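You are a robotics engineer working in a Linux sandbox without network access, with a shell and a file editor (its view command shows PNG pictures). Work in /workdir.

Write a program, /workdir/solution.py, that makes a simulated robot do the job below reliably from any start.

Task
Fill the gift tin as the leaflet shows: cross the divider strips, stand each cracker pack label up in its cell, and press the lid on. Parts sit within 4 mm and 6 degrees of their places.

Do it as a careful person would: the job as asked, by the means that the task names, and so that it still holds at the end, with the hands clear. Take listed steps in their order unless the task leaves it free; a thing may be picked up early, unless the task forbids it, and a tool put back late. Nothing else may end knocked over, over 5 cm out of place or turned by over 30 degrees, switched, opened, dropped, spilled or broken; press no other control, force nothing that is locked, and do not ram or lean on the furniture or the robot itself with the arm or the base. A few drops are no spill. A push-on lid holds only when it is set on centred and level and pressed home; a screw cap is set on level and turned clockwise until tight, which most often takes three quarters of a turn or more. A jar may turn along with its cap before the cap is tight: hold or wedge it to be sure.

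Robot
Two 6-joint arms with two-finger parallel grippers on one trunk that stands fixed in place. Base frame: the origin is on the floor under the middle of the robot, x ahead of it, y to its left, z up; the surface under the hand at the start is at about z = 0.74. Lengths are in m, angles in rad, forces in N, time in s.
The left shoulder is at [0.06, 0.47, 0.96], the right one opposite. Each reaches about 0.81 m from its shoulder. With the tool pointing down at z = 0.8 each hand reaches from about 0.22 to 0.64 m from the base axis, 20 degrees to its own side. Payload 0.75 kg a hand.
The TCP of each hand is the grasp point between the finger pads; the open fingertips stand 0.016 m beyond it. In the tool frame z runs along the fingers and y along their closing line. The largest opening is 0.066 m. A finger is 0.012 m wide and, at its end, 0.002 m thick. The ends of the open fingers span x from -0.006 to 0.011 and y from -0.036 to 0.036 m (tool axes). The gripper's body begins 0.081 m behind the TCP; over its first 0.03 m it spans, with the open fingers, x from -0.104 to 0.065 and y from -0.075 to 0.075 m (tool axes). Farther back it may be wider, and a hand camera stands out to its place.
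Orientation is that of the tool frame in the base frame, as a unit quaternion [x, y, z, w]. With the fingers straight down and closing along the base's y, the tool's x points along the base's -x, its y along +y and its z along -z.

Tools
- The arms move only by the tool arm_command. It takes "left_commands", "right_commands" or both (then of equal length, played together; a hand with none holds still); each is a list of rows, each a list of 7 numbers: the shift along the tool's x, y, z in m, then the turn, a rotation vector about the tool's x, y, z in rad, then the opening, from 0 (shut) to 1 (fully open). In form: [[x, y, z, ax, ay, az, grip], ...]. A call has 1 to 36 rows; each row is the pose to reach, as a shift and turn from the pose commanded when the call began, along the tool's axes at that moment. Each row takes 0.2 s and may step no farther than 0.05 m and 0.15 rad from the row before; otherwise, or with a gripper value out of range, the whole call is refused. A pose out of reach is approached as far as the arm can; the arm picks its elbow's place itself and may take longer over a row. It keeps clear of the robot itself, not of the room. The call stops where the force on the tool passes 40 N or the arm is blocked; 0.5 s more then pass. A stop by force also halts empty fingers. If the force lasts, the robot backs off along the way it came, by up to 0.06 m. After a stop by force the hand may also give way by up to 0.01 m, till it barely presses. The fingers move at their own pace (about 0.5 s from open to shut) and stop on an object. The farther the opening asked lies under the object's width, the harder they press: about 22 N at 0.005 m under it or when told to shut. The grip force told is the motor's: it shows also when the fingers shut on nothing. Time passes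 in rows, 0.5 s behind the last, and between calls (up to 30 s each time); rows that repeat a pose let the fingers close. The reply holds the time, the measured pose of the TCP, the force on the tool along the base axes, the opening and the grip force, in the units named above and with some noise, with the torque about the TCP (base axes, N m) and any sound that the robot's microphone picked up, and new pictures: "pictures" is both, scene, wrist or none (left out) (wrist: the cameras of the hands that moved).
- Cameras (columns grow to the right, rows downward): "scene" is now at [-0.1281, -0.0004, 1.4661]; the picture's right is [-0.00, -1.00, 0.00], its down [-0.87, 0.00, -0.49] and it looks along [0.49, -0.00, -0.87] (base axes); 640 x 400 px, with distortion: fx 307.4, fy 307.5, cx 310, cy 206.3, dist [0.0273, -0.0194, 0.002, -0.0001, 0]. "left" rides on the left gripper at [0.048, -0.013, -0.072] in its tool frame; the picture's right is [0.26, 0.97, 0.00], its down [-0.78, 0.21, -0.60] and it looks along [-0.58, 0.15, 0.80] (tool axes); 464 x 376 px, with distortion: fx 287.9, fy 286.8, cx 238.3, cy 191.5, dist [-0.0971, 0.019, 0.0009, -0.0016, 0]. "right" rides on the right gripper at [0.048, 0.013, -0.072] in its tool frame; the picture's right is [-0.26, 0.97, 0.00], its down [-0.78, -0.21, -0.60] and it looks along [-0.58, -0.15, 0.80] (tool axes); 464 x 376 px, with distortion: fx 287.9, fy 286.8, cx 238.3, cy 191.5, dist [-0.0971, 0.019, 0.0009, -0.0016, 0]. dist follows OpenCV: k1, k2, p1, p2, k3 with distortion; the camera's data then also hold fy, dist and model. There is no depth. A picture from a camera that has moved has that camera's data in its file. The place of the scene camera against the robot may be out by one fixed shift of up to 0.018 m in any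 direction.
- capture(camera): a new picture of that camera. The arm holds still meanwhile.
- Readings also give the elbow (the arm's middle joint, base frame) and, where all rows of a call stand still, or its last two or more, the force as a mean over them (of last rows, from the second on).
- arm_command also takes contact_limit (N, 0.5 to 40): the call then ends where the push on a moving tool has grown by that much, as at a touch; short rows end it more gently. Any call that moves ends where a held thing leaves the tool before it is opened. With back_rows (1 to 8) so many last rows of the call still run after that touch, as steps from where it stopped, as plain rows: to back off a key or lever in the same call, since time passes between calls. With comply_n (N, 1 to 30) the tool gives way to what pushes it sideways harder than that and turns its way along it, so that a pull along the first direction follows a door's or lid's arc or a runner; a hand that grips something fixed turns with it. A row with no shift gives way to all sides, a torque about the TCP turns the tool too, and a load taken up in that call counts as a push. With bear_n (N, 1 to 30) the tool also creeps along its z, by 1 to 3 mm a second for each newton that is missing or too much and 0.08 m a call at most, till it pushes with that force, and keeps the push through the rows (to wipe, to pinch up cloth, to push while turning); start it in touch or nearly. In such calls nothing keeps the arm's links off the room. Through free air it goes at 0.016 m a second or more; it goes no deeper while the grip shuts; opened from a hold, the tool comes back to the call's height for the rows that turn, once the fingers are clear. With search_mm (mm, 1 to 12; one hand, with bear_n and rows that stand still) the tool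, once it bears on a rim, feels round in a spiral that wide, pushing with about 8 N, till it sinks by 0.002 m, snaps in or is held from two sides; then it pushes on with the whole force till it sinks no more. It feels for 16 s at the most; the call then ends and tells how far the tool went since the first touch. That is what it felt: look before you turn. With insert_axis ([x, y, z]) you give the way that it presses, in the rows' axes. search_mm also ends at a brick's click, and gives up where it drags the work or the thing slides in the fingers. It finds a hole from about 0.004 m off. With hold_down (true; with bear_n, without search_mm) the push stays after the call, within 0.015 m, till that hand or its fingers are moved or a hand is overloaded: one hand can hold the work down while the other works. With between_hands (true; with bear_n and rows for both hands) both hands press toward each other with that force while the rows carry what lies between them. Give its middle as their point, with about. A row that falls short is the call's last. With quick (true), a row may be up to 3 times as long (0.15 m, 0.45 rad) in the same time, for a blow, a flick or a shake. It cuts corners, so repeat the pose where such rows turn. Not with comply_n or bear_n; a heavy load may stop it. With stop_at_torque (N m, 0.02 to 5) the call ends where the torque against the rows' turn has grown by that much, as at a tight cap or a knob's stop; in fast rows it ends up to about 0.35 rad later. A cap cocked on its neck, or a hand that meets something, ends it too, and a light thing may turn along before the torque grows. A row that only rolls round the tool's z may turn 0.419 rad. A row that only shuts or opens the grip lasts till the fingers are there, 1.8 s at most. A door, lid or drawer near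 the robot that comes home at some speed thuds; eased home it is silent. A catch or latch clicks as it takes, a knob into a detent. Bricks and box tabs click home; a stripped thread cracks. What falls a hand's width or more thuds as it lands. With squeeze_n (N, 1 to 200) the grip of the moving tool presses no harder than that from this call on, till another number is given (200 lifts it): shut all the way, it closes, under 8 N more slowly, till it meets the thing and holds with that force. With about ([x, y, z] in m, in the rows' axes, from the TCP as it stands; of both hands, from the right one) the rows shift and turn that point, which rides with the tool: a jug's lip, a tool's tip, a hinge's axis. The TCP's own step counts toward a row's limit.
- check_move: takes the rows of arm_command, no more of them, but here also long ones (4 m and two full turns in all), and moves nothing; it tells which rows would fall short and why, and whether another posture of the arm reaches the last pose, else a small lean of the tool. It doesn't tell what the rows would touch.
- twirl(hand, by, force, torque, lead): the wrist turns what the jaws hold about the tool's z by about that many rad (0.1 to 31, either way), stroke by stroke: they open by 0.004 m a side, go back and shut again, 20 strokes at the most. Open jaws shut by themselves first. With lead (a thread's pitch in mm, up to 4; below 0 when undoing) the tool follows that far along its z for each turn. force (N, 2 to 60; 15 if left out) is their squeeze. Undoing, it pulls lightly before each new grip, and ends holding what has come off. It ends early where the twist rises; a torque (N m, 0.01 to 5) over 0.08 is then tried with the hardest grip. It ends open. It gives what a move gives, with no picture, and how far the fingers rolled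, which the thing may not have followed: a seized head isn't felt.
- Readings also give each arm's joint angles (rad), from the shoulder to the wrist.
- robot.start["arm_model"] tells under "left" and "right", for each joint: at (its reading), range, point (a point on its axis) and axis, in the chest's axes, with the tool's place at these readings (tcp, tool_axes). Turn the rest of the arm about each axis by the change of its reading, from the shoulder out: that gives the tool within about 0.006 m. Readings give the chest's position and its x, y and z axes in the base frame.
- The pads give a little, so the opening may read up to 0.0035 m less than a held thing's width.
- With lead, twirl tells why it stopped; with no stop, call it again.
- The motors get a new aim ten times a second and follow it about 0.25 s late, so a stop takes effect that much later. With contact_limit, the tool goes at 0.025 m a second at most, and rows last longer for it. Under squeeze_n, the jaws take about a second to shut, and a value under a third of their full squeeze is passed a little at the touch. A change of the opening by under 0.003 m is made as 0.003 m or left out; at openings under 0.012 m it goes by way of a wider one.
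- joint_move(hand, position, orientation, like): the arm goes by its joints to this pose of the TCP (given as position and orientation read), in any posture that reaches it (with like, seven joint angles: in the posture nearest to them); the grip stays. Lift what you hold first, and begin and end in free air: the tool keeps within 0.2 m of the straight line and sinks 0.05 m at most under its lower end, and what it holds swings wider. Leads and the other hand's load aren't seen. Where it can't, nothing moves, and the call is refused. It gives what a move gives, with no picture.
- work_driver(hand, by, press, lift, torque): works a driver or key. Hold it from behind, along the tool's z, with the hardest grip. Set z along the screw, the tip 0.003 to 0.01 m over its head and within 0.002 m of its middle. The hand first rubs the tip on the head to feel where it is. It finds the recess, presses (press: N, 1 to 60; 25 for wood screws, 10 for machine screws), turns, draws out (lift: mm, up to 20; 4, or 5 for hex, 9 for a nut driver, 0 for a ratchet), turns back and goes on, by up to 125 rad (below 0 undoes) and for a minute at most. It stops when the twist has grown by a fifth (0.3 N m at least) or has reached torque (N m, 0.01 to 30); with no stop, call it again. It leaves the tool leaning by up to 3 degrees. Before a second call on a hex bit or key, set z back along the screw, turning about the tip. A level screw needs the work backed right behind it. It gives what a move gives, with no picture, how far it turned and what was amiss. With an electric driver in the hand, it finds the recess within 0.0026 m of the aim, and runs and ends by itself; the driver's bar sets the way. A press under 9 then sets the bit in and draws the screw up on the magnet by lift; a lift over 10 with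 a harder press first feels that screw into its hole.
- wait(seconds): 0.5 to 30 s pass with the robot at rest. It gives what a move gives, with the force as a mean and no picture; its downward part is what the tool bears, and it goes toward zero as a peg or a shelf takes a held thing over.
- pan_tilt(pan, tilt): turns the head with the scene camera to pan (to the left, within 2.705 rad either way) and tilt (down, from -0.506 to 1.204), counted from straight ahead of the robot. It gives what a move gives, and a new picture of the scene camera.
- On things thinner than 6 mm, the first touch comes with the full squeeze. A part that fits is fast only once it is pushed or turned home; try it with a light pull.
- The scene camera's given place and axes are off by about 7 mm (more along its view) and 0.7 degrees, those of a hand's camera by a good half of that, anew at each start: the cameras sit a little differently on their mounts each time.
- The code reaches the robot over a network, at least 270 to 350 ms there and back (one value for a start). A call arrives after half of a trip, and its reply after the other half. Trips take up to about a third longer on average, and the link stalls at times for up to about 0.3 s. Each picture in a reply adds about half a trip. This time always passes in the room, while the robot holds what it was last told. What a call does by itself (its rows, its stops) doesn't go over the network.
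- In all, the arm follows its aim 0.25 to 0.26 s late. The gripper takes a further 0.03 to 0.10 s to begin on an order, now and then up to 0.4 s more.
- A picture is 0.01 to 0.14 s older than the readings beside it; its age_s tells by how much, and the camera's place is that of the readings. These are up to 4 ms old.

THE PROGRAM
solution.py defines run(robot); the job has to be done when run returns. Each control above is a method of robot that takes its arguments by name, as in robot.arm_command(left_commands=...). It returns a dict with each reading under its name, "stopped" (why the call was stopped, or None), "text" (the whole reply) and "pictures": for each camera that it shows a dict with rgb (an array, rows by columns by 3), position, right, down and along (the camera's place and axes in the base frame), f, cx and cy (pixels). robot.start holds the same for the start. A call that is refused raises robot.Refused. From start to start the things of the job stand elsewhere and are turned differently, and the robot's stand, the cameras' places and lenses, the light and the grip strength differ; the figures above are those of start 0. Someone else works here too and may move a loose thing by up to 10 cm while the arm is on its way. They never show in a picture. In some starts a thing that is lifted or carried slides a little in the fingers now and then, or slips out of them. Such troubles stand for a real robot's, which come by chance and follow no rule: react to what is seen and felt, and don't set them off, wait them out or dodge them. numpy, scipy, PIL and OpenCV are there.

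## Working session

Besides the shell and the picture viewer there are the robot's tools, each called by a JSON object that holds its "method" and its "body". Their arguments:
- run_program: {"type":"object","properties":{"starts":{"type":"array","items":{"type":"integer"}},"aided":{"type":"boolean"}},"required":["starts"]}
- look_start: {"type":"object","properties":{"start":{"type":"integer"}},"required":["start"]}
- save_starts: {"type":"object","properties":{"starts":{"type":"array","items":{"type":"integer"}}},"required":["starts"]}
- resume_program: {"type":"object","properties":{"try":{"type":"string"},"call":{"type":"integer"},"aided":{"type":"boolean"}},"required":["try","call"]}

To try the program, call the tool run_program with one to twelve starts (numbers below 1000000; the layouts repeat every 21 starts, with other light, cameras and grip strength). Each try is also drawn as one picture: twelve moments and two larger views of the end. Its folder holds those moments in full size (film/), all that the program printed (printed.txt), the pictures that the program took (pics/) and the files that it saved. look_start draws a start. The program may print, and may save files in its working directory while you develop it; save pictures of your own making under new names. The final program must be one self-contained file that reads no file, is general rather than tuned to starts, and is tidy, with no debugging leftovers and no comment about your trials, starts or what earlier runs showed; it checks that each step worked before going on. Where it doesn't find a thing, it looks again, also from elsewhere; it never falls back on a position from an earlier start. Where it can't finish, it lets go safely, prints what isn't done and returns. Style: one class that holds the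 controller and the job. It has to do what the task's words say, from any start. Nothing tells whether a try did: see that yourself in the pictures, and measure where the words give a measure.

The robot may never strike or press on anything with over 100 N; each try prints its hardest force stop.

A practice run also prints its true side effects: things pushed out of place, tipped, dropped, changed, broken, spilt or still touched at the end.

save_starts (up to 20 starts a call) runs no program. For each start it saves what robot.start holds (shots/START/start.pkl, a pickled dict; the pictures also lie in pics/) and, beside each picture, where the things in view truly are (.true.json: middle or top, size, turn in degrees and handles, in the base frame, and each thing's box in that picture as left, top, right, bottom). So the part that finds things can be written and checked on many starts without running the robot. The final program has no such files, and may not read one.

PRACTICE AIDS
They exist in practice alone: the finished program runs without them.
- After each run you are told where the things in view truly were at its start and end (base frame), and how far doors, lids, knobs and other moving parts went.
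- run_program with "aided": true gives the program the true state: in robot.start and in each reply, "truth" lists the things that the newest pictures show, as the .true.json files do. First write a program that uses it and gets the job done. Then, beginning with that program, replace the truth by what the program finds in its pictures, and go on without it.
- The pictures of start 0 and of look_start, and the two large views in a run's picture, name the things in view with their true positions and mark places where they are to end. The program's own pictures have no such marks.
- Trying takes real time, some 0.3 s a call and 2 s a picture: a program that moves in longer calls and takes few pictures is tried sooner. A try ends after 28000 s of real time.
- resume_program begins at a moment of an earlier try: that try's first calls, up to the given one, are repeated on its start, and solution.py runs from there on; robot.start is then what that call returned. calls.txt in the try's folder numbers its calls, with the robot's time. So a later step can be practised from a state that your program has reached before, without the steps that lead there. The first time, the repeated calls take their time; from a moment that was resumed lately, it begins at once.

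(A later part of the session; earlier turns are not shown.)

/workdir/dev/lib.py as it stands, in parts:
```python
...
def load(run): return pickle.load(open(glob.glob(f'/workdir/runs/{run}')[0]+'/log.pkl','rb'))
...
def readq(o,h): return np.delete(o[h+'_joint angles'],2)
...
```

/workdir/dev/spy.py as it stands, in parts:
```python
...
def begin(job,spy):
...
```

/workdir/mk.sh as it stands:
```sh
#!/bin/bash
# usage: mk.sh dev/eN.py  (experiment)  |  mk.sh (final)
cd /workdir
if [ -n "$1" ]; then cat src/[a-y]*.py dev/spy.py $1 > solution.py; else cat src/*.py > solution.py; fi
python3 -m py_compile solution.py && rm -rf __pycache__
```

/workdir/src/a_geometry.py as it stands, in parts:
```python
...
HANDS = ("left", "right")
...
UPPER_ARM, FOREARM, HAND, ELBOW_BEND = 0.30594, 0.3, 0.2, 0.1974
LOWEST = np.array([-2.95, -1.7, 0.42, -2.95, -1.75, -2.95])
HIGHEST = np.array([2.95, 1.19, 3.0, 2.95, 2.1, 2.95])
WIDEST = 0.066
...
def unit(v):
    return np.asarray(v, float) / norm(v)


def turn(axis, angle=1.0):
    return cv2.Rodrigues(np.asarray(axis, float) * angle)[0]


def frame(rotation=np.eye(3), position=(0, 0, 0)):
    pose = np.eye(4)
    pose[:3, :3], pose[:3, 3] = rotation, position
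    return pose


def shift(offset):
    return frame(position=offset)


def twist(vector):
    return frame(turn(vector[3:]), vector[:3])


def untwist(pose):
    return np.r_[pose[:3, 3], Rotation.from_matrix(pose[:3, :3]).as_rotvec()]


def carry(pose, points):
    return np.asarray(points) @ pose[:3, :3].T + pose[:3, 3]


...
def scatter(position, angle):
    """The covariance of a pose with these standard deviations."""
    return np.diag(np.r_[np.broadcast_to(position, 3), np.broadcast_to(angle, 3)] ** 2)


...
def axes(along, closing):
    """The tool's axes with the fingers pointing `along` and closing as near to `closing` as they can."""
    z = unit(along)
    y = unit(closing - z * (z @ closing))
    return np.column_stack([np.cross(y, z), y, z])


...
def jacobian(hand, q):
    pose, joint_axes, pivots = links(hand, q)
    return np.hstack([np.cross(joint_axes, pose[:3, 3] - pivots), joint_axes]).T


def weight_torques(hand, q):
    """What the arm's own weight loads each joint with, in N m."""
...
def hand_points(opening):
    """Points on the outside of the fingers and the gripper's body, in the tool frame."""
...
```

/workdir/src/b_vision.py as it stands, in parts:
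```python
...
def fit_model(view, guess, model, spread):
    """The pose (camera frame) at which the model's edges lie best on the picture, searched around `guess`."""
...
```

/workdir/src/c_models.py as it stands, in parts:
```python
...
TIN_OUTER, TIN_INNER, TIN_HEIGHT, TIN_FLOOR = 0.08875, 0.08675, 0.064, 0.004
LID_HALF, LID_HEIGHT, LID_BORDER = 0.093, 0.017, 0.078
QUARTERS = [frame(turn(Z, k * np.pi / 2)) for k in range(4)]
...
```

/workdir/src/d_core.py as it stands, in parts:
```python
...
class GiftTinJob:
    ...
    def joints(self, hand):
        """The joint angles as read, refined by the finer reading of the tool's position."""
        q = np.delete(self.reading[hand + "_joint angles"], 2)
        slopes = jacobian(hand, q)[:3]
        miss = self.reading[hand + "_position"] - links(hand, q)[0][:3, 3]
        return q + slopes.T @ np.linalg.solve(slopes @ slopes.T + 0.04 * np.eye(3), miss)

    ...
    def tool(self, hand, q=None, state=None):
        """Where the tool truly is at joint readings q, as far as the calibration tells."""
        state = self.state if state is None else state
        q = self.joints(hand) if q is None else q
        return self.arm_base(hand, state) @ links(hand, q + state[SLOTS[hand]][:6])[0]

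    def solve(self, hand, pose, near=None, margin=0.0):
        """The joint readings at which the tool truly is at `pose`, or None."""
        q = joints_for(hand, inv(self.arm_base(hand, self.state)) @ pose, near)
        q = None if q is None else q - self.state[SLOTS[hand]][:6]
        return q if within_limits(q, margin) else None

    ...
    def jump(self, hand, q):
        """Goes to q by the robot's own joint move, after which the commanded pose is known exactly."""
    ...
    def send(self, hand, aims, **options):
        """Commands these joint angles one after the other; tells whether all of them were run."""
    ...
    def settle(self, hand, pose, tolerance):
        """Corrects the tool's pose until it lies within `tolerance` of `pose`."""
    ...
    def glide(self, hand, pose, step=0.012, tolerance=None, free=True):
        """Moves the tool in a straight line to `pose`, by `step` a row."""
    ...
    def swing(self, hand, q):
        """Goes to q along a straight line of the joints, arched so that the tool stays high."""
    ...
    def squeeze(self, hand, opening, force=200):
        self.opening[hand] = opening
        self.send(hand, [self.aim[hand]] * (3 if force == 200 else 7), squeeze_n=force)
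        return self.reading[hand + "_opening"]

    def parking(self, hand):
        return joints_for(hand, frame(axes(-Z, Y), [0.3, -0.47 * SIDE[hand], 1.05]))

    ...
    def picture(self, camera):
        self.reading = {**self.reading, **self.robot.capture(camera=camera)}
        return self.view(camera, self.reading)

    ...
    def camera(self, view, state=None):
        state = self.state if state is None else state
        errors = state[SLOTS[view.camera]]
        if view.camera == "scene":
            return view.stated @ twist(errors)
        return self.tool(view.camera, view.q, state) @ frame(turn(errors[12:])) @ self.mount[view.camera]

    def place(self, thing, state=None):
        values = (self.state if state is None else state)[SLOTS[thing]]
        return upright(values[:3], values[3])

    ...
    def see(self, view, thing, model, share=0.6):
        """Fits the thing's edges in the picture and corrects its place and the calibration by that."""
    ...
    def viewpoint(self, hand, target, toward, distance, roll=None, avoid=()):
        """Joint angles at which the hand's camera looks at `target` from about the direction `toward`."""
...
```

View /workdir/tmp/a.png

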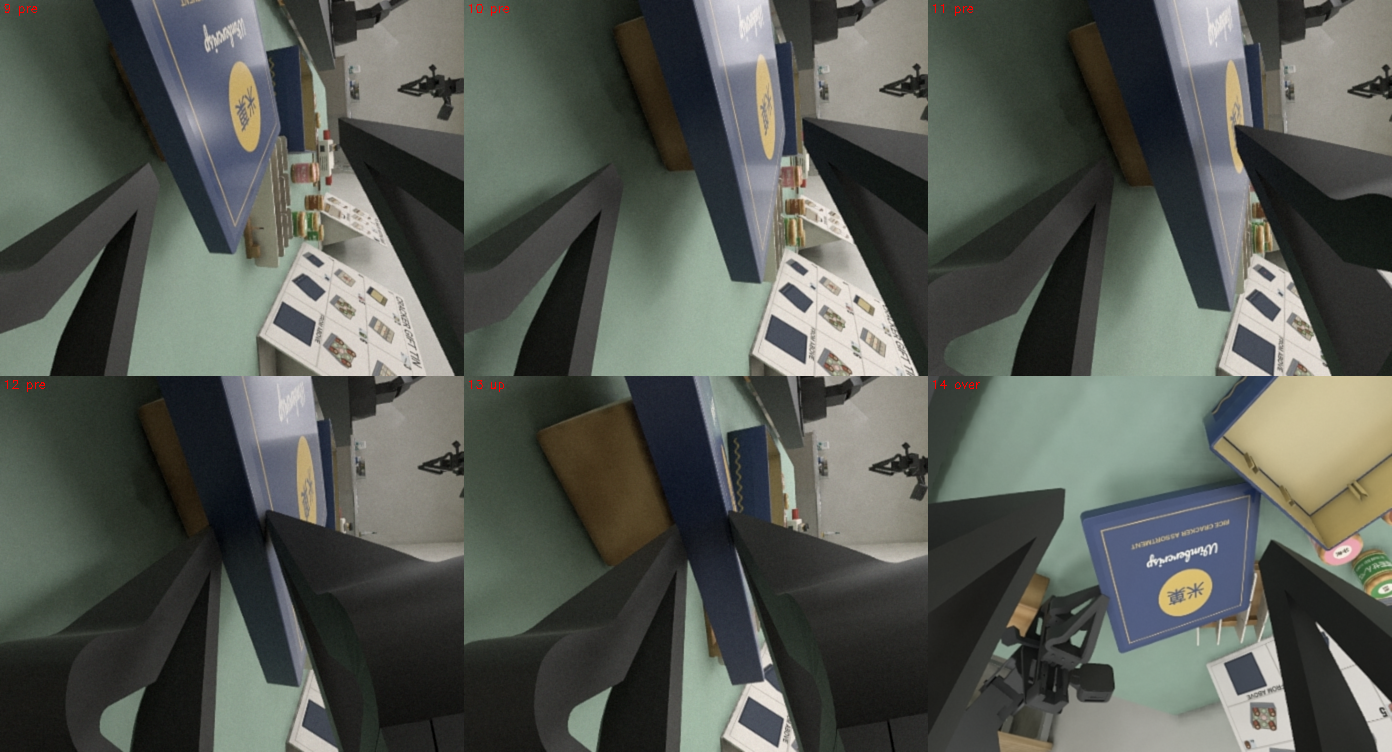

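```bash
cd /workdir; sed -i 's/HIGHEST = np.array(\[2.95, 1.19, 3.0, 2.95, 2.1, 2.95\])/HIGHEST = np.array([2.95, 1.19, 3.0, 2.95, 2.16, 2.95])/; s/-2.95, -1.75, -2.95/-2.95, -1.79, -2.95/' src/a_geometry.py; cat > dev/e8.py <<'E'
def miss(job,h,T): return untwist(inv(T)@job.tool(h))*1000
def lid_grip(k,flip,pitch=.3,depth=.007):
    z=np.array([-np.cos(pitch),0,-np.sin(pitch)]); n=np.array([-np.sin(pitch),0,np.cos(pitch)])
    corner=np.array([LID_HALF,0,-LID_HEIGHT]); a=(LID_HEIGHT*np.sin(pitch)+depth)/np.cos(pitch); gap=a*np.sin(pitch)+LID_HEIGHT*np.cos(pitch)
    return QUARTERS[k]@frame(axes(z,n*flip),corner+n*gap/2+z*(depth-.016))
def line(job,h,poses,q,n=8):
    out=[]
    for A,B in zip(poses,poses[1:]):
      d=untwist(inv(A)@B)
      for t in np.linspace(0,1,n):
        q=job.solve(h,A@twist(d*t),q)
        if q is None or abs(q[4])<.2 or (out and np.abs(q-out[-1]).max()>.7): return None
        out.append(q)
    return out
def tilt(k,a,x=0):
    return QUARTERS[k]@shift([x,0,0])@frame(turn(Y,-a))@shift([-x,0,0])@inv(QUARTERS[k])
def experiment(job,spy):
    say=lambda *a: print(*a,[(t['centre'],t['yaw'],t['tilt']) for t in spy.truth if 'tin' in t['name']],job.reading['right_opening'])
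    begin(job,spy); h='right'; spy.tag='lid'
    job.swing(h,job.viewpoint(h,job.place('lid')[:3,3],[-.2,0,1],.25,0)); f=job.see(job.picture(h),'lid',lid_edges)
    plans=[]; flip=1
    for k in range(4):
        for br in (0,1.6,-1.6,3):
            g=lid_grip(k,flip); G=job.place('lid')@g; q=job.solve(h,G,np.array([0,0,0,br,0,0])); g0=lid_grip(k,flip,0)
            if q is None or job.solve(h,shift(-.035*unit(G[:3,2]*[1,1,0])+.05*Z)@G,q) is None: continue
            for m in range(4):
                P=job.place('tin')@QUARTERS[m]@shift((TIN_HEIGHT+.003)*Z)@g0
                if P[1,2]<.6: continue
                L=line(job,h,[G,shift(.03*Z)@G,shift(.07*Z)@job.place('lid')@tilt(k,.08)@g0,shift(.06*Z)@P],q)
                if L: L=np.array(L); plans.append((min((L-LOWEST).min(),(HIGHEST-L).min(),np.abs(L[:,4]).min(),.5)-.1*np.abs(L[0]-L[-1]).sum(),k,m,q))
    plans.sort(key=lambda p:-p[0]); _,k,m,q=plans[0]; print('plan',k,m,q,len(plans)); g=lid_grip(k,flip)
    G=job.place('lid')@g; back=-.035*unit(G[:3,2]*[1,1,0])
    q=job.solve(h,shift(back+.05*Z)@G,q); job.jump(h,q-[0,.35,0,0,0,0]); job.swing(h,q); spy.tag='pre'
    f=job.see(job.picture(h),'lid',lid_edges,.4); print('lid',f and f.share,(job.place('lid')@g-G)[:3,3]*1000); G=job.place('lid')@g
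    job.opening[h]=.045; job.glide(h,shift(back*.5+.005*Z)@G,.008); job.glide(h,G,.004,.001)
    print('grip',job.squeeze(h,0),job.reading['right_grasp_force'],miss(job,h,G))
    g=lid_grip(k,flip,0); job.glide(h,shift(.03*Z)@G,.005); job.glide(h,shift(.07*Z)@job.place('lid')@tilt(k,.08)@g,.008); spy.tag='up'
    def inhand(v,g,S):
        guess=inv(job.camera(v))@job.tool(h)@inv(g); f=fit_model(v,guess,lid_edges,S); W=job.camera(v)@f.pose
        say('in hand',round(f.share,2),untwist(inv(guess)@f.pose)*1000,W[:3,3]*1000); return inv(W)@job.tool(h)
    g=inhand(job.picture('scene'),g,scatter(.006,.08))
    seat=lambda: job.place('tin')@QUARTERS[m]@shift((TIN_HEIGHT+.003)*Z)
    job.glide(h,shift(.06*Z)@seat()@tilt(k,.08)@g,.015); spy.tag='over'
    c=job.place('tin')[:3,3]+.07*Z; job.swing('left',job.viewpoint('left',c,[-.6,.8,1],.28,avoid=carry(job.tool(h),hand_points(.02))))
    out=lambda d: shift(QUARTERS[k][:3,0]*-d)
    hook=lambda up,d,a=.12: shift(up*Z)@seat()@out(d)@tilt(k,a,-.09)@g
    g=inhand(job.picture('left'),g,scatter(.004,.04)); job.glide(h,hook(.022,.004),.005,.001)
    g=inhand(job.picture('left'),g,scatter(.002,.02)); job.settle(h,hook(.022,.004),.0006)
    for up,d in ((.004,.004),(.002,0)):
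        job.glide(h,hook(up,d),.002,free=False); job.picture('left'); say(up,miss(job,h,hook(up,d)))
    spy.tag='release'; job.squeeze(h,.026); T=job.tool(h); back=-.03*unit(T[:3,2]*[1,1,0]); job.glide(h,shift(back+.002*Z)@T,.003); job.picture('left'); say('free')
    job.glide(h,shift(back+.1*Z)@T); job.jump(h,job.parking(h)); job.opening[h]=0; spy.tag='press'
    P=frame(axes(-Z+.1*Y,turn(Z,1.)@Y),seat()[:3,3]+.016*Z); job.swing(h,job.solve(h,shift(.05*Z)@P)); job.glide(h,shift(.016*Z)@P,.005)
    for n in (8,18,30):
        job.send(h,[job.aim[h]]*20,bear_n=n); job.picture('left'); say(n,miss(job,h,P),job.reading['right_force'])
    job.aim[h]=job.joints(h); job.glide(h,shift(.06*Z)@P); job.picture('left'); say('end')
E
./mk.sh dev/e8.py
```

```text
(no output)
```

{"method": "run_program", "body": {"starts": [5], "aided": true}}

```text
start 5: the program ran to its end; ended at 159 s after 55 calls; force stops 4, the hardest at 40 N; side effects: none; picture: runs/017_start5/film.png
truly, at the start (base frame, m): gift tin middle [0.378, -0.005, 0.772], turned -93.0 degrees; divider strip middle [0.52, -0.135, 0.765], turned 4.0 degrees; divider strip middle [0.522, -0.169, 0.765], turned 4.0 degrees; divider strip middle [0.524, -0.203, 0.765], turned 4.0 degrees; divider strip middle [0.526, -0.237, 0.765], turned 4.0 degrees; seaweed cracker pack middle [0.597, -0.071, 0.767], turned -61.0 degrees; soy cracker pack middle [0.527, 0.188, 0.767], turned 48.0 degrees; soy cracker pack middle [0.34, 0.201, 0.767], turned 139.0 degrees; soy cracker pack middle [0.433, 0.182, 0.767], turned 23.0 degrees; seaweed cracker pack middle [0.386, 0.294, 0.767], turned -110.0 degrees; shrimp cracker pack middle [0.52, 0.103, 0.767], turned 107.0 degrees; seaweed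 cracker pack middle [0.712, 0.239, 0.767], turned 156.0 degrees; seaweed cracker pack middle [0.648, 0.132, 0.767], turned -179.0 degrees; soy cracker pack middle [0.631, 0.282, 0.767], turned 13.0 degrees; tin lid middle [0.392, -0.387, 0.794], turned -61.0 degrees; scorched heating bar middle [0.53, 0.505, 0.758], turned 0.0 degrees
truly, at the end (base frame, m): gift tin middle [0.386, 0.004, 0.772], turned -94.0 degrees; divider strip middle [0.52, -0.135, 0.765], turned 4.0 degrees; divider strip middle [0.522, -0.169, 0.765], turned 4.0 degrees; divider strip middle [0.524, -0.203, 0.765], turned 4.0 degrees; divider strip middle [0.526, -0.237, 0.765], turned 4.0 degrees; seaweed cracker pack middle [0.597, -0.071, 0.767], turned -61.0 degrees; soy cracker pack middle [0.527, 0.188, 0.767], turned 48.0 degrees; soy cracker pack middle [0.34, 0.201, 0.767], turned 139.0 degrees; soy cracker pack middle [0.433, 0.182, 0.767], turned 23.0 degrees; seaweed cracker pack middle [0.386, 0.294, 0.767], turned -110.0 degrees; shrimp cracker pack middle [0.52, 0.103, 0.767], turned 107.0 degrees; seaweed cracker pack middle [0.648, 0.132, 0.767], turned -179.0 degrees; soy cracker pack middle [0.631, 0.282, 0.767], turned 13.0 degrees; tin lid middle [0.41, 0.032, 0.811], turned -92.0 degrees; lid block middle [0.363, -0.229, 0.77], turned -51.0 degrees; strip rack middle [0.523, -0.186, 0.749], turned -86.0 degrees
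scene tin 0.86
scene lid 0.9
scene rack 0.98
left 0.97 left 0.98 right 1.0 right 0.76 plan 3 0 [-0.3  1.   1.3  0.7  1.9 -1.1] 4
lid 0.7011494252873564 [0.7 0.8 0.1]
grip 0.0189 33.2 [-0.   0.9 -0.7  0.4  0.7 -2.8]
in hand 0.96 [  1.3  -1.7  -3.  -12.1  16.3  -4.4] [ 396.1 -387.8  869.4] [([0.378, -0.005, 0.772], -93.0, 0), ([0.393, -0.389, 0.862], -61.0, 6)] 0.016
in hand 0.81 [-2.6  0.6  1.5 -5.2 -8.7  3. ] [385.2  -6.2 872.2] [([0.378, -0.005, 0.772], -93.0, 0), ([0.382, -0.007, 0.863], -94.0, 5)] 0.016
!! 31 over stopped in row 10 (right hand): the force on the tool passed its limit at 40 N (the readings are from after the stop); the commanded pose is now the measured one []
in hand 0.82 [ 0.1  0.2 -0.1 -0.4 -0.8 -0.3] [398.2  -1.6 874.2] [([0.378, -0.005, 0.772], -93.0, 0), ([0.394, -0.002, 0.865], -95.0, 4)] 0.016
!! 37 over stopped in row 23 (right hand): the force on the tool passed its limit at 40 N (the readings are from after the stop); the commanded pose is now the measured one []
0.004 [-11.7  49.8   2.5 -81.2 -10.8 -12.6] [([0.378, -0.005, 0.772], -93.0, 0), ([0.39, 0.006, 0.87], -94.0, 3)] 0.016
!! 39 over stopped in row 24 (right hand): the force on the tool passed its limit at 40 N (the readings are from after the stop); the commanded pose is now the measured one []
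0.002 [-11.7  53.2   5.3 -95.2 -13.6 -14.8] [([0.378, -0.005, 0.772], -93.0, 0), ([0.39, 0.005, 0.872], -94.0, 2)] 0.016
free [([0.378, -0.005, 0.772], -94.0, 0), ([0.397, 0.016, 0.811], -92.0, 7)] 0.0262
8 [ -5.8   0.7 -14.1   2.5 -22.8  -3.4] [-4.5, -5.8, 9.9] [([0.379, -0.004, 0.772], -94.0, 0), ([0.399, 0.019, 0.815], -92.0, 7)] 0.0
18 [-10.3   1.  -13.4   2.7 -42.3  -3.7] [-9.4, -13.2, 20.5] [([0.38, -0.001, 0.772], -94.0, 0), ([0.401, 0.023, 0.815], -92.0, 8)] 0.0
!! 52 press stopped in row 10 (right hand): the force on the tool passed its limit at 40 N (the readings are from after the stop); the commanded pose is now the measured one []
30 [-19.3   2.2 -13.4   5.8 -79.9  -6.7] [-4.1, -6.1, 0.6] [([0.386, 0.004, 0.772], -94.0, 0), ([0.408, 0.031, 0.815], -92.0, 8)] 0.0
end [([0.386, 0.004, 0.772], -94.0, 0), ([0.41, 0.032, 0.811], -92.0, 4)] 0.0
calls 56 pics 20
```

```bash
cd /workdir; cat > tmp/k9.py <<'E'
exec(open('dev/lib.py').read())
for run in ('012_start5','011_start5','011_start13'):
  for h in HANDS:
    L=[e for e in load(run)[1:] if e.get('h')==h and e['tag']!='_']
    if len(L)<10: continue
    E=[];T=[];G=[]
    for e in L:
        q=readq(e['o'],h); E.append(e['cmd'][h]-q); T.append(jacobian(h,q).T@np.r_[e['o'][h+'_force'],e['o'][h+'_torque']]); G.append(weight_torques(h,q))
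    E,T,G=map(np.array,(E,T,G)); out=[]
    for j in range(6):
        A=np.c_[E[:,j],G[:,j]] if run[:3]=='011' and j in(1,2,3,4) else np.c_[E[:,j],np.ones(len(E))]
        x=np.linalg.lstsq(A,T[:,j],rcond=None)[0]; out.append(f'{x[0]:.0f} {x[1]:.2f} ({(T[:,j]-A@x).std():.2f}/{T[:,j].std():.2f})')
    print(run,h,' | '.join(out))
E
python3 tmp/k9.py
```

```text
012_start5 right -50 0.07 (0.28/0.30) | -98 -1.63 (0.92/1.66) | -157 -1.02 (1.75/1.87) | -32 0.01 (0.14/0.17) | 33 -0.07 (1.26/1.27) | -5 0.01 (0.03/0.03)
011_start5 left 10 0.09 (0.85/0.85) | -39 -0.05 (1.28/1.38) | -339 -0.55 (1.70/3.04) | -6 0.41 (0.32/0.34) | 170 -0.16 (1.99/2.17) | -4 0.00 (0.04/0.05)
011_start5 right -9 -0.09 (0.96/0.96) | -47 -0.05 (0.95/1.17) | -343 -0.67 (1.19/2.53) | 10 0.33 (0.32/0.32) | 116 -0.23 (1.88/1.90) | -2 -0.01 (0.05/0.05)
011_start13 left -203 0.05 (1.19/1.38) | -48 -0.11 (1.05/1.23) | -281 -0.55 (1.84/2.67) | -28 -0.17 (0.26/0.28) | -142 2.84 (2.22/2.32) | -3 -0.00 (0.03/0.03)
011_start13 right -58 0.17 (1.40/1.41) | -44 -0.03 (1.00/1.20) | -292 -0.62 (1.55/2.73) | -28 0.08 (0.28/0.34) | 139 0.56 (2.31/2.38) | -1 0.01 (0.04/0.04)
```

```bash
cd /workdir && ls -la . src dev tmp | head -120 && cat mk.sh && wc -l src/*.py dev/*.py
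```

```text
.:
total 80
drwxr-xr-x  9 agent agent  4096 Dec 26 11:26 .
drwxr-xr-x 22 root  root   4096 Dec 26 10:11 ..
drwxr-xr-x  2 agent agent  4096 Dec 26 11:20 dev
-rwxr-xr-x  1 agent agent   241 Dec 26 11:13 mk.sh
drwxr-xr-x  2 agent agent  4096 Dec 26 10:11 pics
drwxr-xr-x 21 agent agent  4096 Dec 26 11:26 runs
drwxr-xr-x 42 agent agent  4096 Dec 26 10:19 shots
-rw-r--r--  1 agent agent 38254 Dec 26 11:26 solution.py
drwxr-xr-x  2 agent agent  4096 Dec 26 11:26 src
drwxr-xr-x  3 agent agent  4096 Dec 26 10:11 start0
drwxr-xr-x  2 agent agent  4096 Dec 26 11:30 tmp

dev:
total 68
drwxr-xr-x 2 agent agent 4096 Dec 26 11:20 .
drwxr-xr-x 9 agent agent 4096 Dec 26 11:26 ..
-rw-r--r-- 1 agent agent 4096 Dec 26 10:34 base.py
-rw-r--r-- 1 agent agent 1139 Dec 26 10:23 e1.py
-rw-r--r-- 1 agent agent 1942 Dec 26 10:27 e2.py
-rw-r--r-- 1 agent agent 1768 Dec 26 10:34 e3.py
-rw-r--r-- 1 agent agent 1200 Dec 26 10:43 e4.py
-rw-r--r-- 1 agent agent 2805 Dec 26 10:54 e5.py
-rw-r--r-- 1 agent agent 2227 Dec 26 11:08 e6.py
-rw-r--r-- 1 agent agent 2263 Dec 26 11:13 e7.py
-rw-r--r-- 1 agent agent 4220 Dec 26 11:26 e8.py
-rw-r--r-- 1 agent agent 3198 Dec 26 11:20 lib.py
-rw-r--r-- 1 agent agent 1156 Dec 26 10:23 show.py
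-rw-r--r-- 1 agent agent 2597 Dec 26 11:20 spy.py
-rw-r--r-- 1 agent agent  369 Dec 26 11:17 v.py
-rw-r--r-- 1 agent agent 1953 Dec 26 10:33 vis.py

src:
total 48
drwxr-xr-x 2 agent agent  4096 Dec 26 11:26 .
drwxr-xr-x 9 agent agent  4096 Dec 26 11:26 ..
-rw-r--r-- 1 agent agent  6237 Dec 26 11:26 a_geometry.py
-rw-r--r-- 1 agent agent  8240 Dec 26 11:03 b_vision.py
-rw-r--r-- 1 agent agent  3590 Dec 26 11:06 c_models.py
-rw-r--r-- 1 agent agent 13370 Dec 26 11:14 d_core.py

tmp:
total 54672
drwxr-xr-x 2 agent agent     4096 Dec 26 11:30 .
drwxr-xr-x 9 agent agent     4096 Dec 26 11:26 ..
-rw-r--r-- 1 agent agent  1386755 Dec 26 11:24 a.png
-rw-r--r-- 1 agent agent     1206 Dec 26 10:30 an1.py
-rw-r--r-- 1 agent agent     1449 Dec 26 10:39 an2.py
-rw-r--r-- 1 agent agent      241 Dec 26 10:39 an3.py
-rw-r--r-- 1 agent agent      587 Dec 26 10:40 an4.py
-rw-r--r-- 1 agent agent   790200 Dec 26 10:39 b.png
-rw-r--r-- 1 agent agent      525 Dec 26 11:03 f2.py
-rw-r--r-- 1 agent agent     4078 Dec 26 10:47 fing.py
-rw-r--r-- 1 agent agent      296 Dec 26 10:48 fingM.pkl
-rw-r--r-- 1 agent agent      892 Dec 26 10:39 grip1.py
-rw-r--r-- 1 agent agent  2276810 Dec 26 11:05 k1.pkl
-rw-r--r-- 1 agent agent     1680 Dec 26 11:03 k1.py
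-rw-r--r-- 1 agent agent      631 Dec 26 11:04 k2.py
-rw-r--r-- 1 agent agent     1126 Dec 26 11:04 k3.py
-rw-r--r-- 1 agent agent     2106 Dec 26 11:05 k4.py
-rw-r--r-- 1 agent agent      133 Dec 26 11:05 k5.py
-rw-r--r-- 1 agent agent      989 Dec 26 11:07 k6.py
-rw-r--r-- 1 agent agent      430 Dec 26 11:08 k7.py
-rw-r--r-- 1 agent agent      376 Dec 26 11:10 k8.py
-rw-r--r-- 1 agent agent      721 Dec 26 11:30 k9.py
-rw-r--r-- 1 agent agent     1008 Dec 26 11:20 l1.py
-rw-r--r-- 1 agent agent     1847 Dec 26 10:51 lay.py
-rw-r--r-- 1 agent agent  1927393 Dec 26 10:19 m0.png
-rw-r--r-- 1 agent agent  1864076 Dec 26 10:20 m1.png
-rw-r--r-- 1 agent agent  1130331 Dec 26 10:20 m2.png
-rw-r--r-- 1 agent agent      431 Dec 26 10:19 mont.py
-rw-r--r-- 1 agent agent      530 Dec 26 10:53 q.py
-rw-r--r-- 1 agent agent      742 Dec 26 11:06 s1.py
-rw-r--r-- 1 agent agent     3335 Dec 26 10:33 tin1.py
-rw-r--r-- 1 agent agent     1625 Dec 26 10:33 tin2.py
-rw-r--r-- 1 agent agent 46489788 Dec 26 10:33 tinV.pkl
#!/bin/bash
# usage: mk.sh dev/eN.py  (experiment)  |  mk.sh (final)
cd /workdir
if [ -n "$1" ]; then cat src/[a-y]*.py dev/spy.py $1 > solution.py; else cat src/*.py > solution.py; fi
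python3 -m py_compile solution.py && rm -rf __pycache__
  162 src/a_geometry.py
  155 src/b_vision.py
   79 src/c_models.py
  252 src/d_core.py
   92 dev/base.py
   25 dev/e1.py
   41 dev/e2.py
   33 dev/e3.py
   25 dev/e4.py
   49 dev/e5.py
   43 dev/e6.py
   29 dev/e7.py
   56 dev/e8.py
   52 dev/lib.py
   25 dev/show.py
   43 dev/spy.py
    6 dev/v.py
   35 dev/vis.py
 1202 total
```

```bash
cd /workdir && cat src/a_geometry.py src/b_vision.py
```

```text
"""Fills the gift tin: crossed divider strips, nine cracker packs, then the lid."""
from types import SimpleNamespace as Record

import cv2
import numpy as np
from numpy.linalg import inv, norm
from scipy.ndimage import gaussian_filter1d
from scipy.optimize import least_squares
from scipy.spatial.transform import Rotation

# The robot. Lengths are in m, angles in rad.
HANDS = ("left", "right")
SIDE = {"left": -1, "right": 1}
SHOULDER = {"left": np.array([0.06, 0.47, 0.96]), "right": np.array([0.06, -0.47, 0.96])}
UPPER_ARM, FOREARM, HAND, ELBOW_BEND = 0.30594, 0.3, 0.2, 0.1974
LOWEST = np.array([-2.95, -1.7, 0.42, -2.95, -1.79, -2.95])
HIGHEST = np.array([2.95, 1.19, 3.0, 2.95, 2.16, 2.95])
WIDEST = 0.066
X, Y, Z = np.eye(3)


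def unit(v):
    return np.asarray(v, float) / norm(v)


def turn(axis, angle=1.0):
    return cv2.Rodrigues(np.asarray(axis, float) * angle)[0]


def frame(rotation=np.eye(3), position=(0, 0, 0)):
    pose = np.eye(4)
    pose[:3, :3], pose[:3, 3] = rotation, position
    return pose


def shift(offset):
    return frame(position=offset)


def twist(vector):
    return frame(turn(vector[3:]), vector[:3])


def untwist(pose):
    return np.r_[pose[:3, 3], Rotation.from_matrix(pose[:3, :3]).as_rotvec()]


def carry(pose, points):
    return np.asarray(points) @ pose[:3, :3].T + pose[:3, 3]


def adjoint(pose):
    """Carries a small twist from the frame `pose` into the frame that it is given in."""
    rotation = pose[:3, :3]
    return np.block([[rotation, np.cross(pose[:3, 3], rotation.T).T], [np.zeros((3, 3)), rotation]])


def scatter(position, angle):
    """The covariance of a pose with these standard deviations."""
    return np.diag(np.r_[np.broadcast_to(position, 3), np.broadcast_to(angle, 3)] ** 2)


def upright(position, yaw):
    return frame(turn(Z, yaw), position)


def yaw_of(pose):
    return np.arctan2(pose[1, 0], pose[0, 0])


def axes(along, closing):
    """The tool's axes with the fingers pointing `along` and closing as near to `closing` as they can."""
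    z = unit(along)
    y = unit(closing - z * (z @ closing))
    return np.column_stack([np.cross(y, z), y, z])


def wrap(angle, period=2 * np.pi):
    return (angle + period / 2) % period - period / 2


def eased(rows):
    """Shares of a way, for about so many even rows, that start and end gently."""
    steps = np.minimum(1, 0.3 * 1.7 ** np.minimum(np.arange(int(rows) + 4), np.arange(int(rows) + 4)[::-1]).clip(0, 5))
    return np.cumsum(steps) / steps.sum()


def links(hand, q):
    """The pose of the tool at joint angles q, with each joint's axis and a point on it."""
    s, shoulder = SIDE[hand], SHOULDER[hand]
    waist = turn(Z, s * q[0])
    elbow = shoulder + UPPER_ARM * waist @ turn(Y, q[1] + ELBOW_BEND)[:, 2]
    forearm = waist @ turn(Y, q[1] + q[2])
    wrist = elbow + FOREARM * forearm[:, 2]
    rolled = forearm @ turn(Z, s * q[3])
    tool = rolled @ turn(Y, q[4]) @ turn(Z, s * q[5])
    joint_axes = [s * Z, waist[:, 1], waist[:, 1], s * forearm[:, 2], rolled[:, 1], s * tool[:, 2]]
    pivots = [shoulder, shoulder, elbow, wrist, wrist, wrist]
    return frame(tool, wrist + HAND * tool[:, 2]), np.array(joint_axes), np.array(pivots)


def jacobian(hand, q):
    pose, joint_axes, pivots = links(hand, q)
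    return np.hstack([np.cross(joint_axes, pose[:3, 3] - pivots), joint_axes]).T


def weight_torques(hand, q):
    """What the arm's own weight loads each joint with, in N m."""
    pose, joint_axes, pivots = links(hand, q)
    masses = [(0.8, (pivots[1] + pivots[2]) / 2, 2), (0.73, (pivots[2] + pivots[3]) / 2, 3),
              (0.85, pivots[3] + 0.09 * pose[:3, 2], 6)]
    torques = np.zeros(6)
    for mass, centre, joints in masses:
        torques[:joints] += (np.cross(centre - pivots, -9.81 * mass * Z) * joint_axes).sum(1)[:joints]
    return torques


def joints_for(hand, pose, near=None):
    """Joint angles that put the tool at `pose`, with the wrist bent as at `near`; None if out of reach."""
    s = SIDE[hand]
    wrist = pose[:3, 3] - HAND * pose[:3, 2] - SHOULDER[hand]
    span = norm(wrist)
    if not 0.15 < span < UPPER_ARM + FOREARM:
        return None
    heading = np.arctan2(wrist[1], wrist[0])
    bend = np.pi - np.arccos((UPPER_ARM ** 2 + FOREARM ** 2 - span ** 2) / (2 * UPPER_ARM * FOREARM))
    raised = np.arctan2(norm(wrist[:2]), wrist[2]) - np.arccos(
        (UPPER_ARM ** 2 + span ** 2 - FOREARM ** 2) / (2 * UPPER_ARM * span))
    rest = (turn(Z, heading) @ turn(Y, raised + bend)).T @ pose[:3, :3]
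    roll, pitch = np.arctan2(rest[1, 2], rest[0, 2]), np.arccos(np.clip(rest[2, 2], -1, 1))
    if abs(wrap(roll - (0 if near is None else s * near[3]))) > np.pi / 2:
        roll, pitch = wrap(roll + np.pi), -pitch
    rest = (turn(Z, roll) @ turn(Y, pitch)).T @ rest
    return np.array([s * heading, raised - ELBOW_BEND, bend + ELBOW_BEND, s * roll, pitch,
                     s * np.arctan2(rest[1, 0], rest[0, 0])])


def within_limits(q, margin=0.0):
    return q is not None and bool(np.all((q >= LOWEST + margin) & (q <= HIGHEST - margin)))


def camera_mount(hand):
    """Where the hand's camera is built to sit, in the tool frame."""
    s = SIDE[hand]
    along = unit([-0.576, -0.153 * s, 0.803])
    down = unit(np.cross(along, [-0.2566 * s, 0.9665, 0]))
    return frame(np.column_stack([np.cross(down, along), down, along]), [0.0483, 0.0129 * s, -0.0724])


def hand_points(opening):
    """Points on the outside of the fingers and the gripper's body, in the tool frame."""
    points = []
    for back in (0, 0.008, 0.016, 0.026, 0.038, 0.052, 0.068):
        near, far = 0.009 + 0.26 * back, -0.004 - 0.33 * back
        points += [[x, side * (opening / 2 + y), 0.016 - back] for x in (far, (far + near) / 2, near)
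                   for y in (0, 0.0025 + 0.41 * back) for side in (1, -1)]
    blocks = [((-0.03, 0, 0.03), np.linspace(-0.075, 0.075, 7), (-0.075, -0.105)),
              ((0.045, 0.066), (-0.03, 0, 0.03), (-0.066, -0.095)),
              ((-0.06, -0.082, -0.104), (-0.022, 0.022), (-0.083, -0.13)),
              ((-0.04, 0, 0.04), (-0.04, 0, 0.04), (-0.14, -0.18, -0.22))]
    points += [[x, y, z] for xs, ys, zs in blocks for x in xs for y in ys for z in zs]
    return np.array(points)


def view_of(picture):
    stated = np.column_stack([picture["right"], picture["down"], picture["along"]])
    return Record(rgb=picture["rgb"].astype(np.float32), dist=np.array(picture["dist"], float),
                  focal=np.array([picture["f"], picture["fy"]]), centre=np.array([picture["cx"], picture["cy"]]),
                  stated=frame(Rotation.from_matrix(stated).as_matrix(), picture["position"]), fingers=[])


def project(view, points):
    """The pixels of points given in the camera's frame."""
    depth = np.maximum(points[..., 2], 1e-3)
    x, y = points[..., 0] / depth, points[..., 1] / depth
    k1, k2, p1, p2, k3 = view.dist
    r = np.minimum(x * x + y * y, 2.0)
    gain = 1 + r * (k1 + r * (k2 + r * k3))
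    return np.stack([x * gain + 2 * p1 * x * y + p2 * (r + 2 * x * x),
                     y * gain + 2 * p2 * x * y + p1 * (r + 2 * y * y)], -1) * view.focal + view.centre


def rays(view, pixels):
    target = np.asarray(pixels, float)
    found = np.concatenate([(target - view.centre) / view.focal, np.ones_like(target[..., :1])], -1)
    for _ in range(6):
        found[..., :2] += (target - project(view, found)) / view.focal
    return found


def sample(image, pixels):
    grid = np.asarray(pixels, np.float32)
    flat = grid.reshape(-1, grid.shape[-2], 2)
    found = cv2.remap(image, flat, None, cv2.INTER_LINEAR, borderMode=cv2.BORDER_REPLICATE)
    return found.reshape(grid.shape[:-1] + image.shape[2:])


def in_sight(view, points, margin=4):
    """Which points (camera frame) lie in the picture and not behind the camera's own fingers."""
    pixels = project(view, points)
    size = np.array(view.rgb.shape[1::-1])
    seen = np.all((pixels > margin) & (pixels < size - 1 - margin), -1) & (points[..., 2] > 0.01)
    directions = points / norm(points, axis=-1, keepdims=True)
    for wedge in view.fingers:
        seen &= ~np.all(directions @ wedge.T > -margin / view.focal[0], -1)
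    return seen


def edge(start, end, toward, contrast, line=False, spacing=0.007):
    """Points of a straight edge: a step up in `contrast` on the `toward` side, or a thin line that stands out in it."""
    start, end = np.asarray(start, float), np.asarray(end, float)
    count = max(2, int(round(norm(end - start) / spacing)))
    points = start + np.outer((np.arange(count) + 0.5) / count, end - start)
    return np.hstack([points, np.tile(np.r_[unit(end - start), unit(toward), contrast, line], (count, 1))])


def moved(pose, edges):
    found = edges.copy()
    found[:, :9] = (edges[:, :9].reshape(-1, 3, 3) @ pose[:3, :3].T).reshape(-1, 9)
    found[:, :3] += pose[:3, 3]
    return found


def profiles(view, pose, model, reach):
    """How well the picture answers each visible model point at half-pixel offsets across its edge."""
    edges = model(inv(pose)[:3, 3])
    edges = edges[in_sight(view, carry(pose, edges[:, :3]))]
    if len(edges) < 6:
        return None
    placed = moved(pose, edges)
    points = placed[:, :3]
    pixels = project(view, points)
    tangent = project(view, points + 1e-4 * placed[:, 3:6]) - pixels
    normal = tangent[:, ::-1] * [1, -1] / norm(tangent, axis=1, keepdims=True)
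    normal *= np.where(((project(view, points + 1e-4 * placed[:, 6:9]) - pixels) * normal).sum(1) < 0, -1, 1)[:, None]
    offsets = np.arange(-reach - 4, reach + 4.1, 0.5)
    across = pixels[:, None] + offsets[None, :, None] * normal[:, None]
    shade = (sample(view.rgb, across) * edges[:, None, 9:12]).sum(2)
    step = 6 * gaussian_filter1d(shade, 2, order=1, mode="nearest")
    line = -24 * gaussian_filter1d(shade, 2.4, order=2, mode="nearest")
    line -= 0.5 * np.abs(np.roll(shade, 6, 1) - np.roll(shade, -6, 1))
    answer = np.where(edges[:, 12:] > 0, line, step)
    answer[~in_sight(view, rays(view, across[:, ::4]), 3).repeat(4, 1)[:, :len(offsets)]] = 0
    slopes = [((project(view, carry(pose @ twist(1e-5 * e), edges[:, :3])) - pixels) * normal).sum(1) / 1e-5
              for e in np.eye(6)]
    sharp = np.where(edges[:, 12:] > 0, -24 * gaussian_filter1d(shade, 2.4, order=2, mode="nearest"), step)
    return Record(edges=edges, answer=answer[:, 8:-8], sharp=sharp[:, 8:-8], slopes=np.array(slopes).T, reach=reach)


def best_draws(found, spread, count=3):
    """Searches the whole spread for the pose changes that bring most model points onto answers."""
    random = np.random.default_rng(0)
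    root = np.linalg.cholesky(spread + 1e-14 * np.eye(6))
    rows = np.arange(len(found.edges))
    merit = np.tanh(np.maximum(found.answer, 0) / 25).astype(np.float32)

    def scores(draws, width):
        table = np.pad(cv2.blur(cv2.dilate(merit, np.ones((1, width))), (width, 1)), ((0, 0), (1, 1)))
        table -= 0.7 * table.mean(1, keepdims=True)
        cells = np.rint(2 * (draws @ (found.slopes @ root).T + found.reach) + 1).astype(int)
        return table[rows, np.clip(cells, 0, table.shape[1] - 1)].sum(1) - 0.4 * (draws ** 2).sum(1)

    gains = found.slopes @ root
    jitter = np.linalg.cholesky(inv(gains.T @ gains / len(rows) + 40 * np.eye(6)))
    draws = random.normal(size=(12000, 6)) * 1.2
    seeds = []
    for draw in draws[np.argsort(-scores(draws, 11))[:400]]:
        if len(seeds) < 24 and all(np.sqrt(np.mean((gains @ (draw - seed)) ** 2)) > 4 for seed in seeds):
            seeds.append(draw)
    seeds = np.array(seeds)
    for width, size in ((11, 1.5), (9, 1.2), (7, 1.0), (5, 0.7), (5, 0.5), (3, 0.3)):
        draws = seeds[:, None] + size * random.normal(size=(len(seeds), 120, 6)) @ jitter.T
        draws[:, 0] = seeds
        marks = scores(draws.reshape(-1, 6), width).reshape(len(seeds), -1)
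        seeds = draws[np.arange(len(seeds)), marks.argmax(1)]
    chosen = []
    for seed in seeds[np.argsort(-marks.max(1))]:
        if all(np.sqrt(np.mean((gains @ (seed - other)) ** 2)) > 2 for other in chosen):
            chosen.append(seed)
    return [root @ seed for seed in chosen[:count]]


def snap(view, pose, model, guess, spread, reaches=(8, 5, 3, 2)):
    """Pulls the model from `pose` onto the nearest edges; `guess` and `spread` are what was known before."""
    prior = inv(spread + 1e-14 * np.eye(6))
    for reach in reaches:
        found = profiles(view, pose, model, reach)
        if found is None:
            return None
        rows, nearness = np.arange(len(found.edges)), np.exp(-np.linspace(-1, 1, found.answer.shape[1]) ** 2)
        peak = np.clip((found.answer * nearness).argmax(1), 2, found.answer.shape[1] - 3)
        peak += np.array([found.sharp[rows, peak + k] for k in (-1, 0, 1)]).argmax(0) - 1
        before, top, after = (found.sharp[rows, peak + k] for k in (-1, 0, 1))
        clear = (found.answer[rows, peak] > 7) & (top >= np.maximum(before, after))
        gaps = (peak + 0.5 * (before - after) / np.minimum(before - 2 * top + after, -1e-6)) / 2 - reach
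        change, away = np.zeros(6), untwist(inv(guess) @ pose)
        for width in np.geomspace(reach, max(0.35, reach / 8), 6):
            weights = clear / (1 + ((gaps - found.slopes @ change) / width) ** 2) ** 2
            information = found.slopes.T @ (found.slopes * weights[:, None]) / 0.5 ** 2
            change = np.linalg.solve(information + prior, found.slopes.T @ (weights * gaps) / 0.5 ** 2 - prior @ away)
        pose = pose @ twist(change)
    hits = clear & (np.abs(gaps - found.slopes @ change) < 1.0)
    away = untwist(inv(guess) @ pose)
    return Record(pose=pose, information=information, hits=hits, edges=found.edges, share=hits.mean(),
                  merit=hits.sum() - 0.3 * (~hits).sum() - 0.4 * away @ prior @ away,
                  misses=(gaps - found.slopes @ change))


def fit_model(view, guess, model, spread):
    """The pose (camera frame) at which the model's edges lie best on the picture, searched around `guess`."""
    found = profiles(view, guess, model, 2)
    if found is None:
        return None
    reach = int(np.clip(3 * np.sqrt(((found.slopes @ spread) * found.slopes).sum(1).max()), 6, 70))
    starts = [guess @ twist(change) for change in best_draws(profiles(view, guess, model, reach), spread)]
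    fits = [snap(view, start, model, guess, spread) for start in starts]
    return max(filter(None, fits), key=lambda fit: fit.merit, default=None)
```

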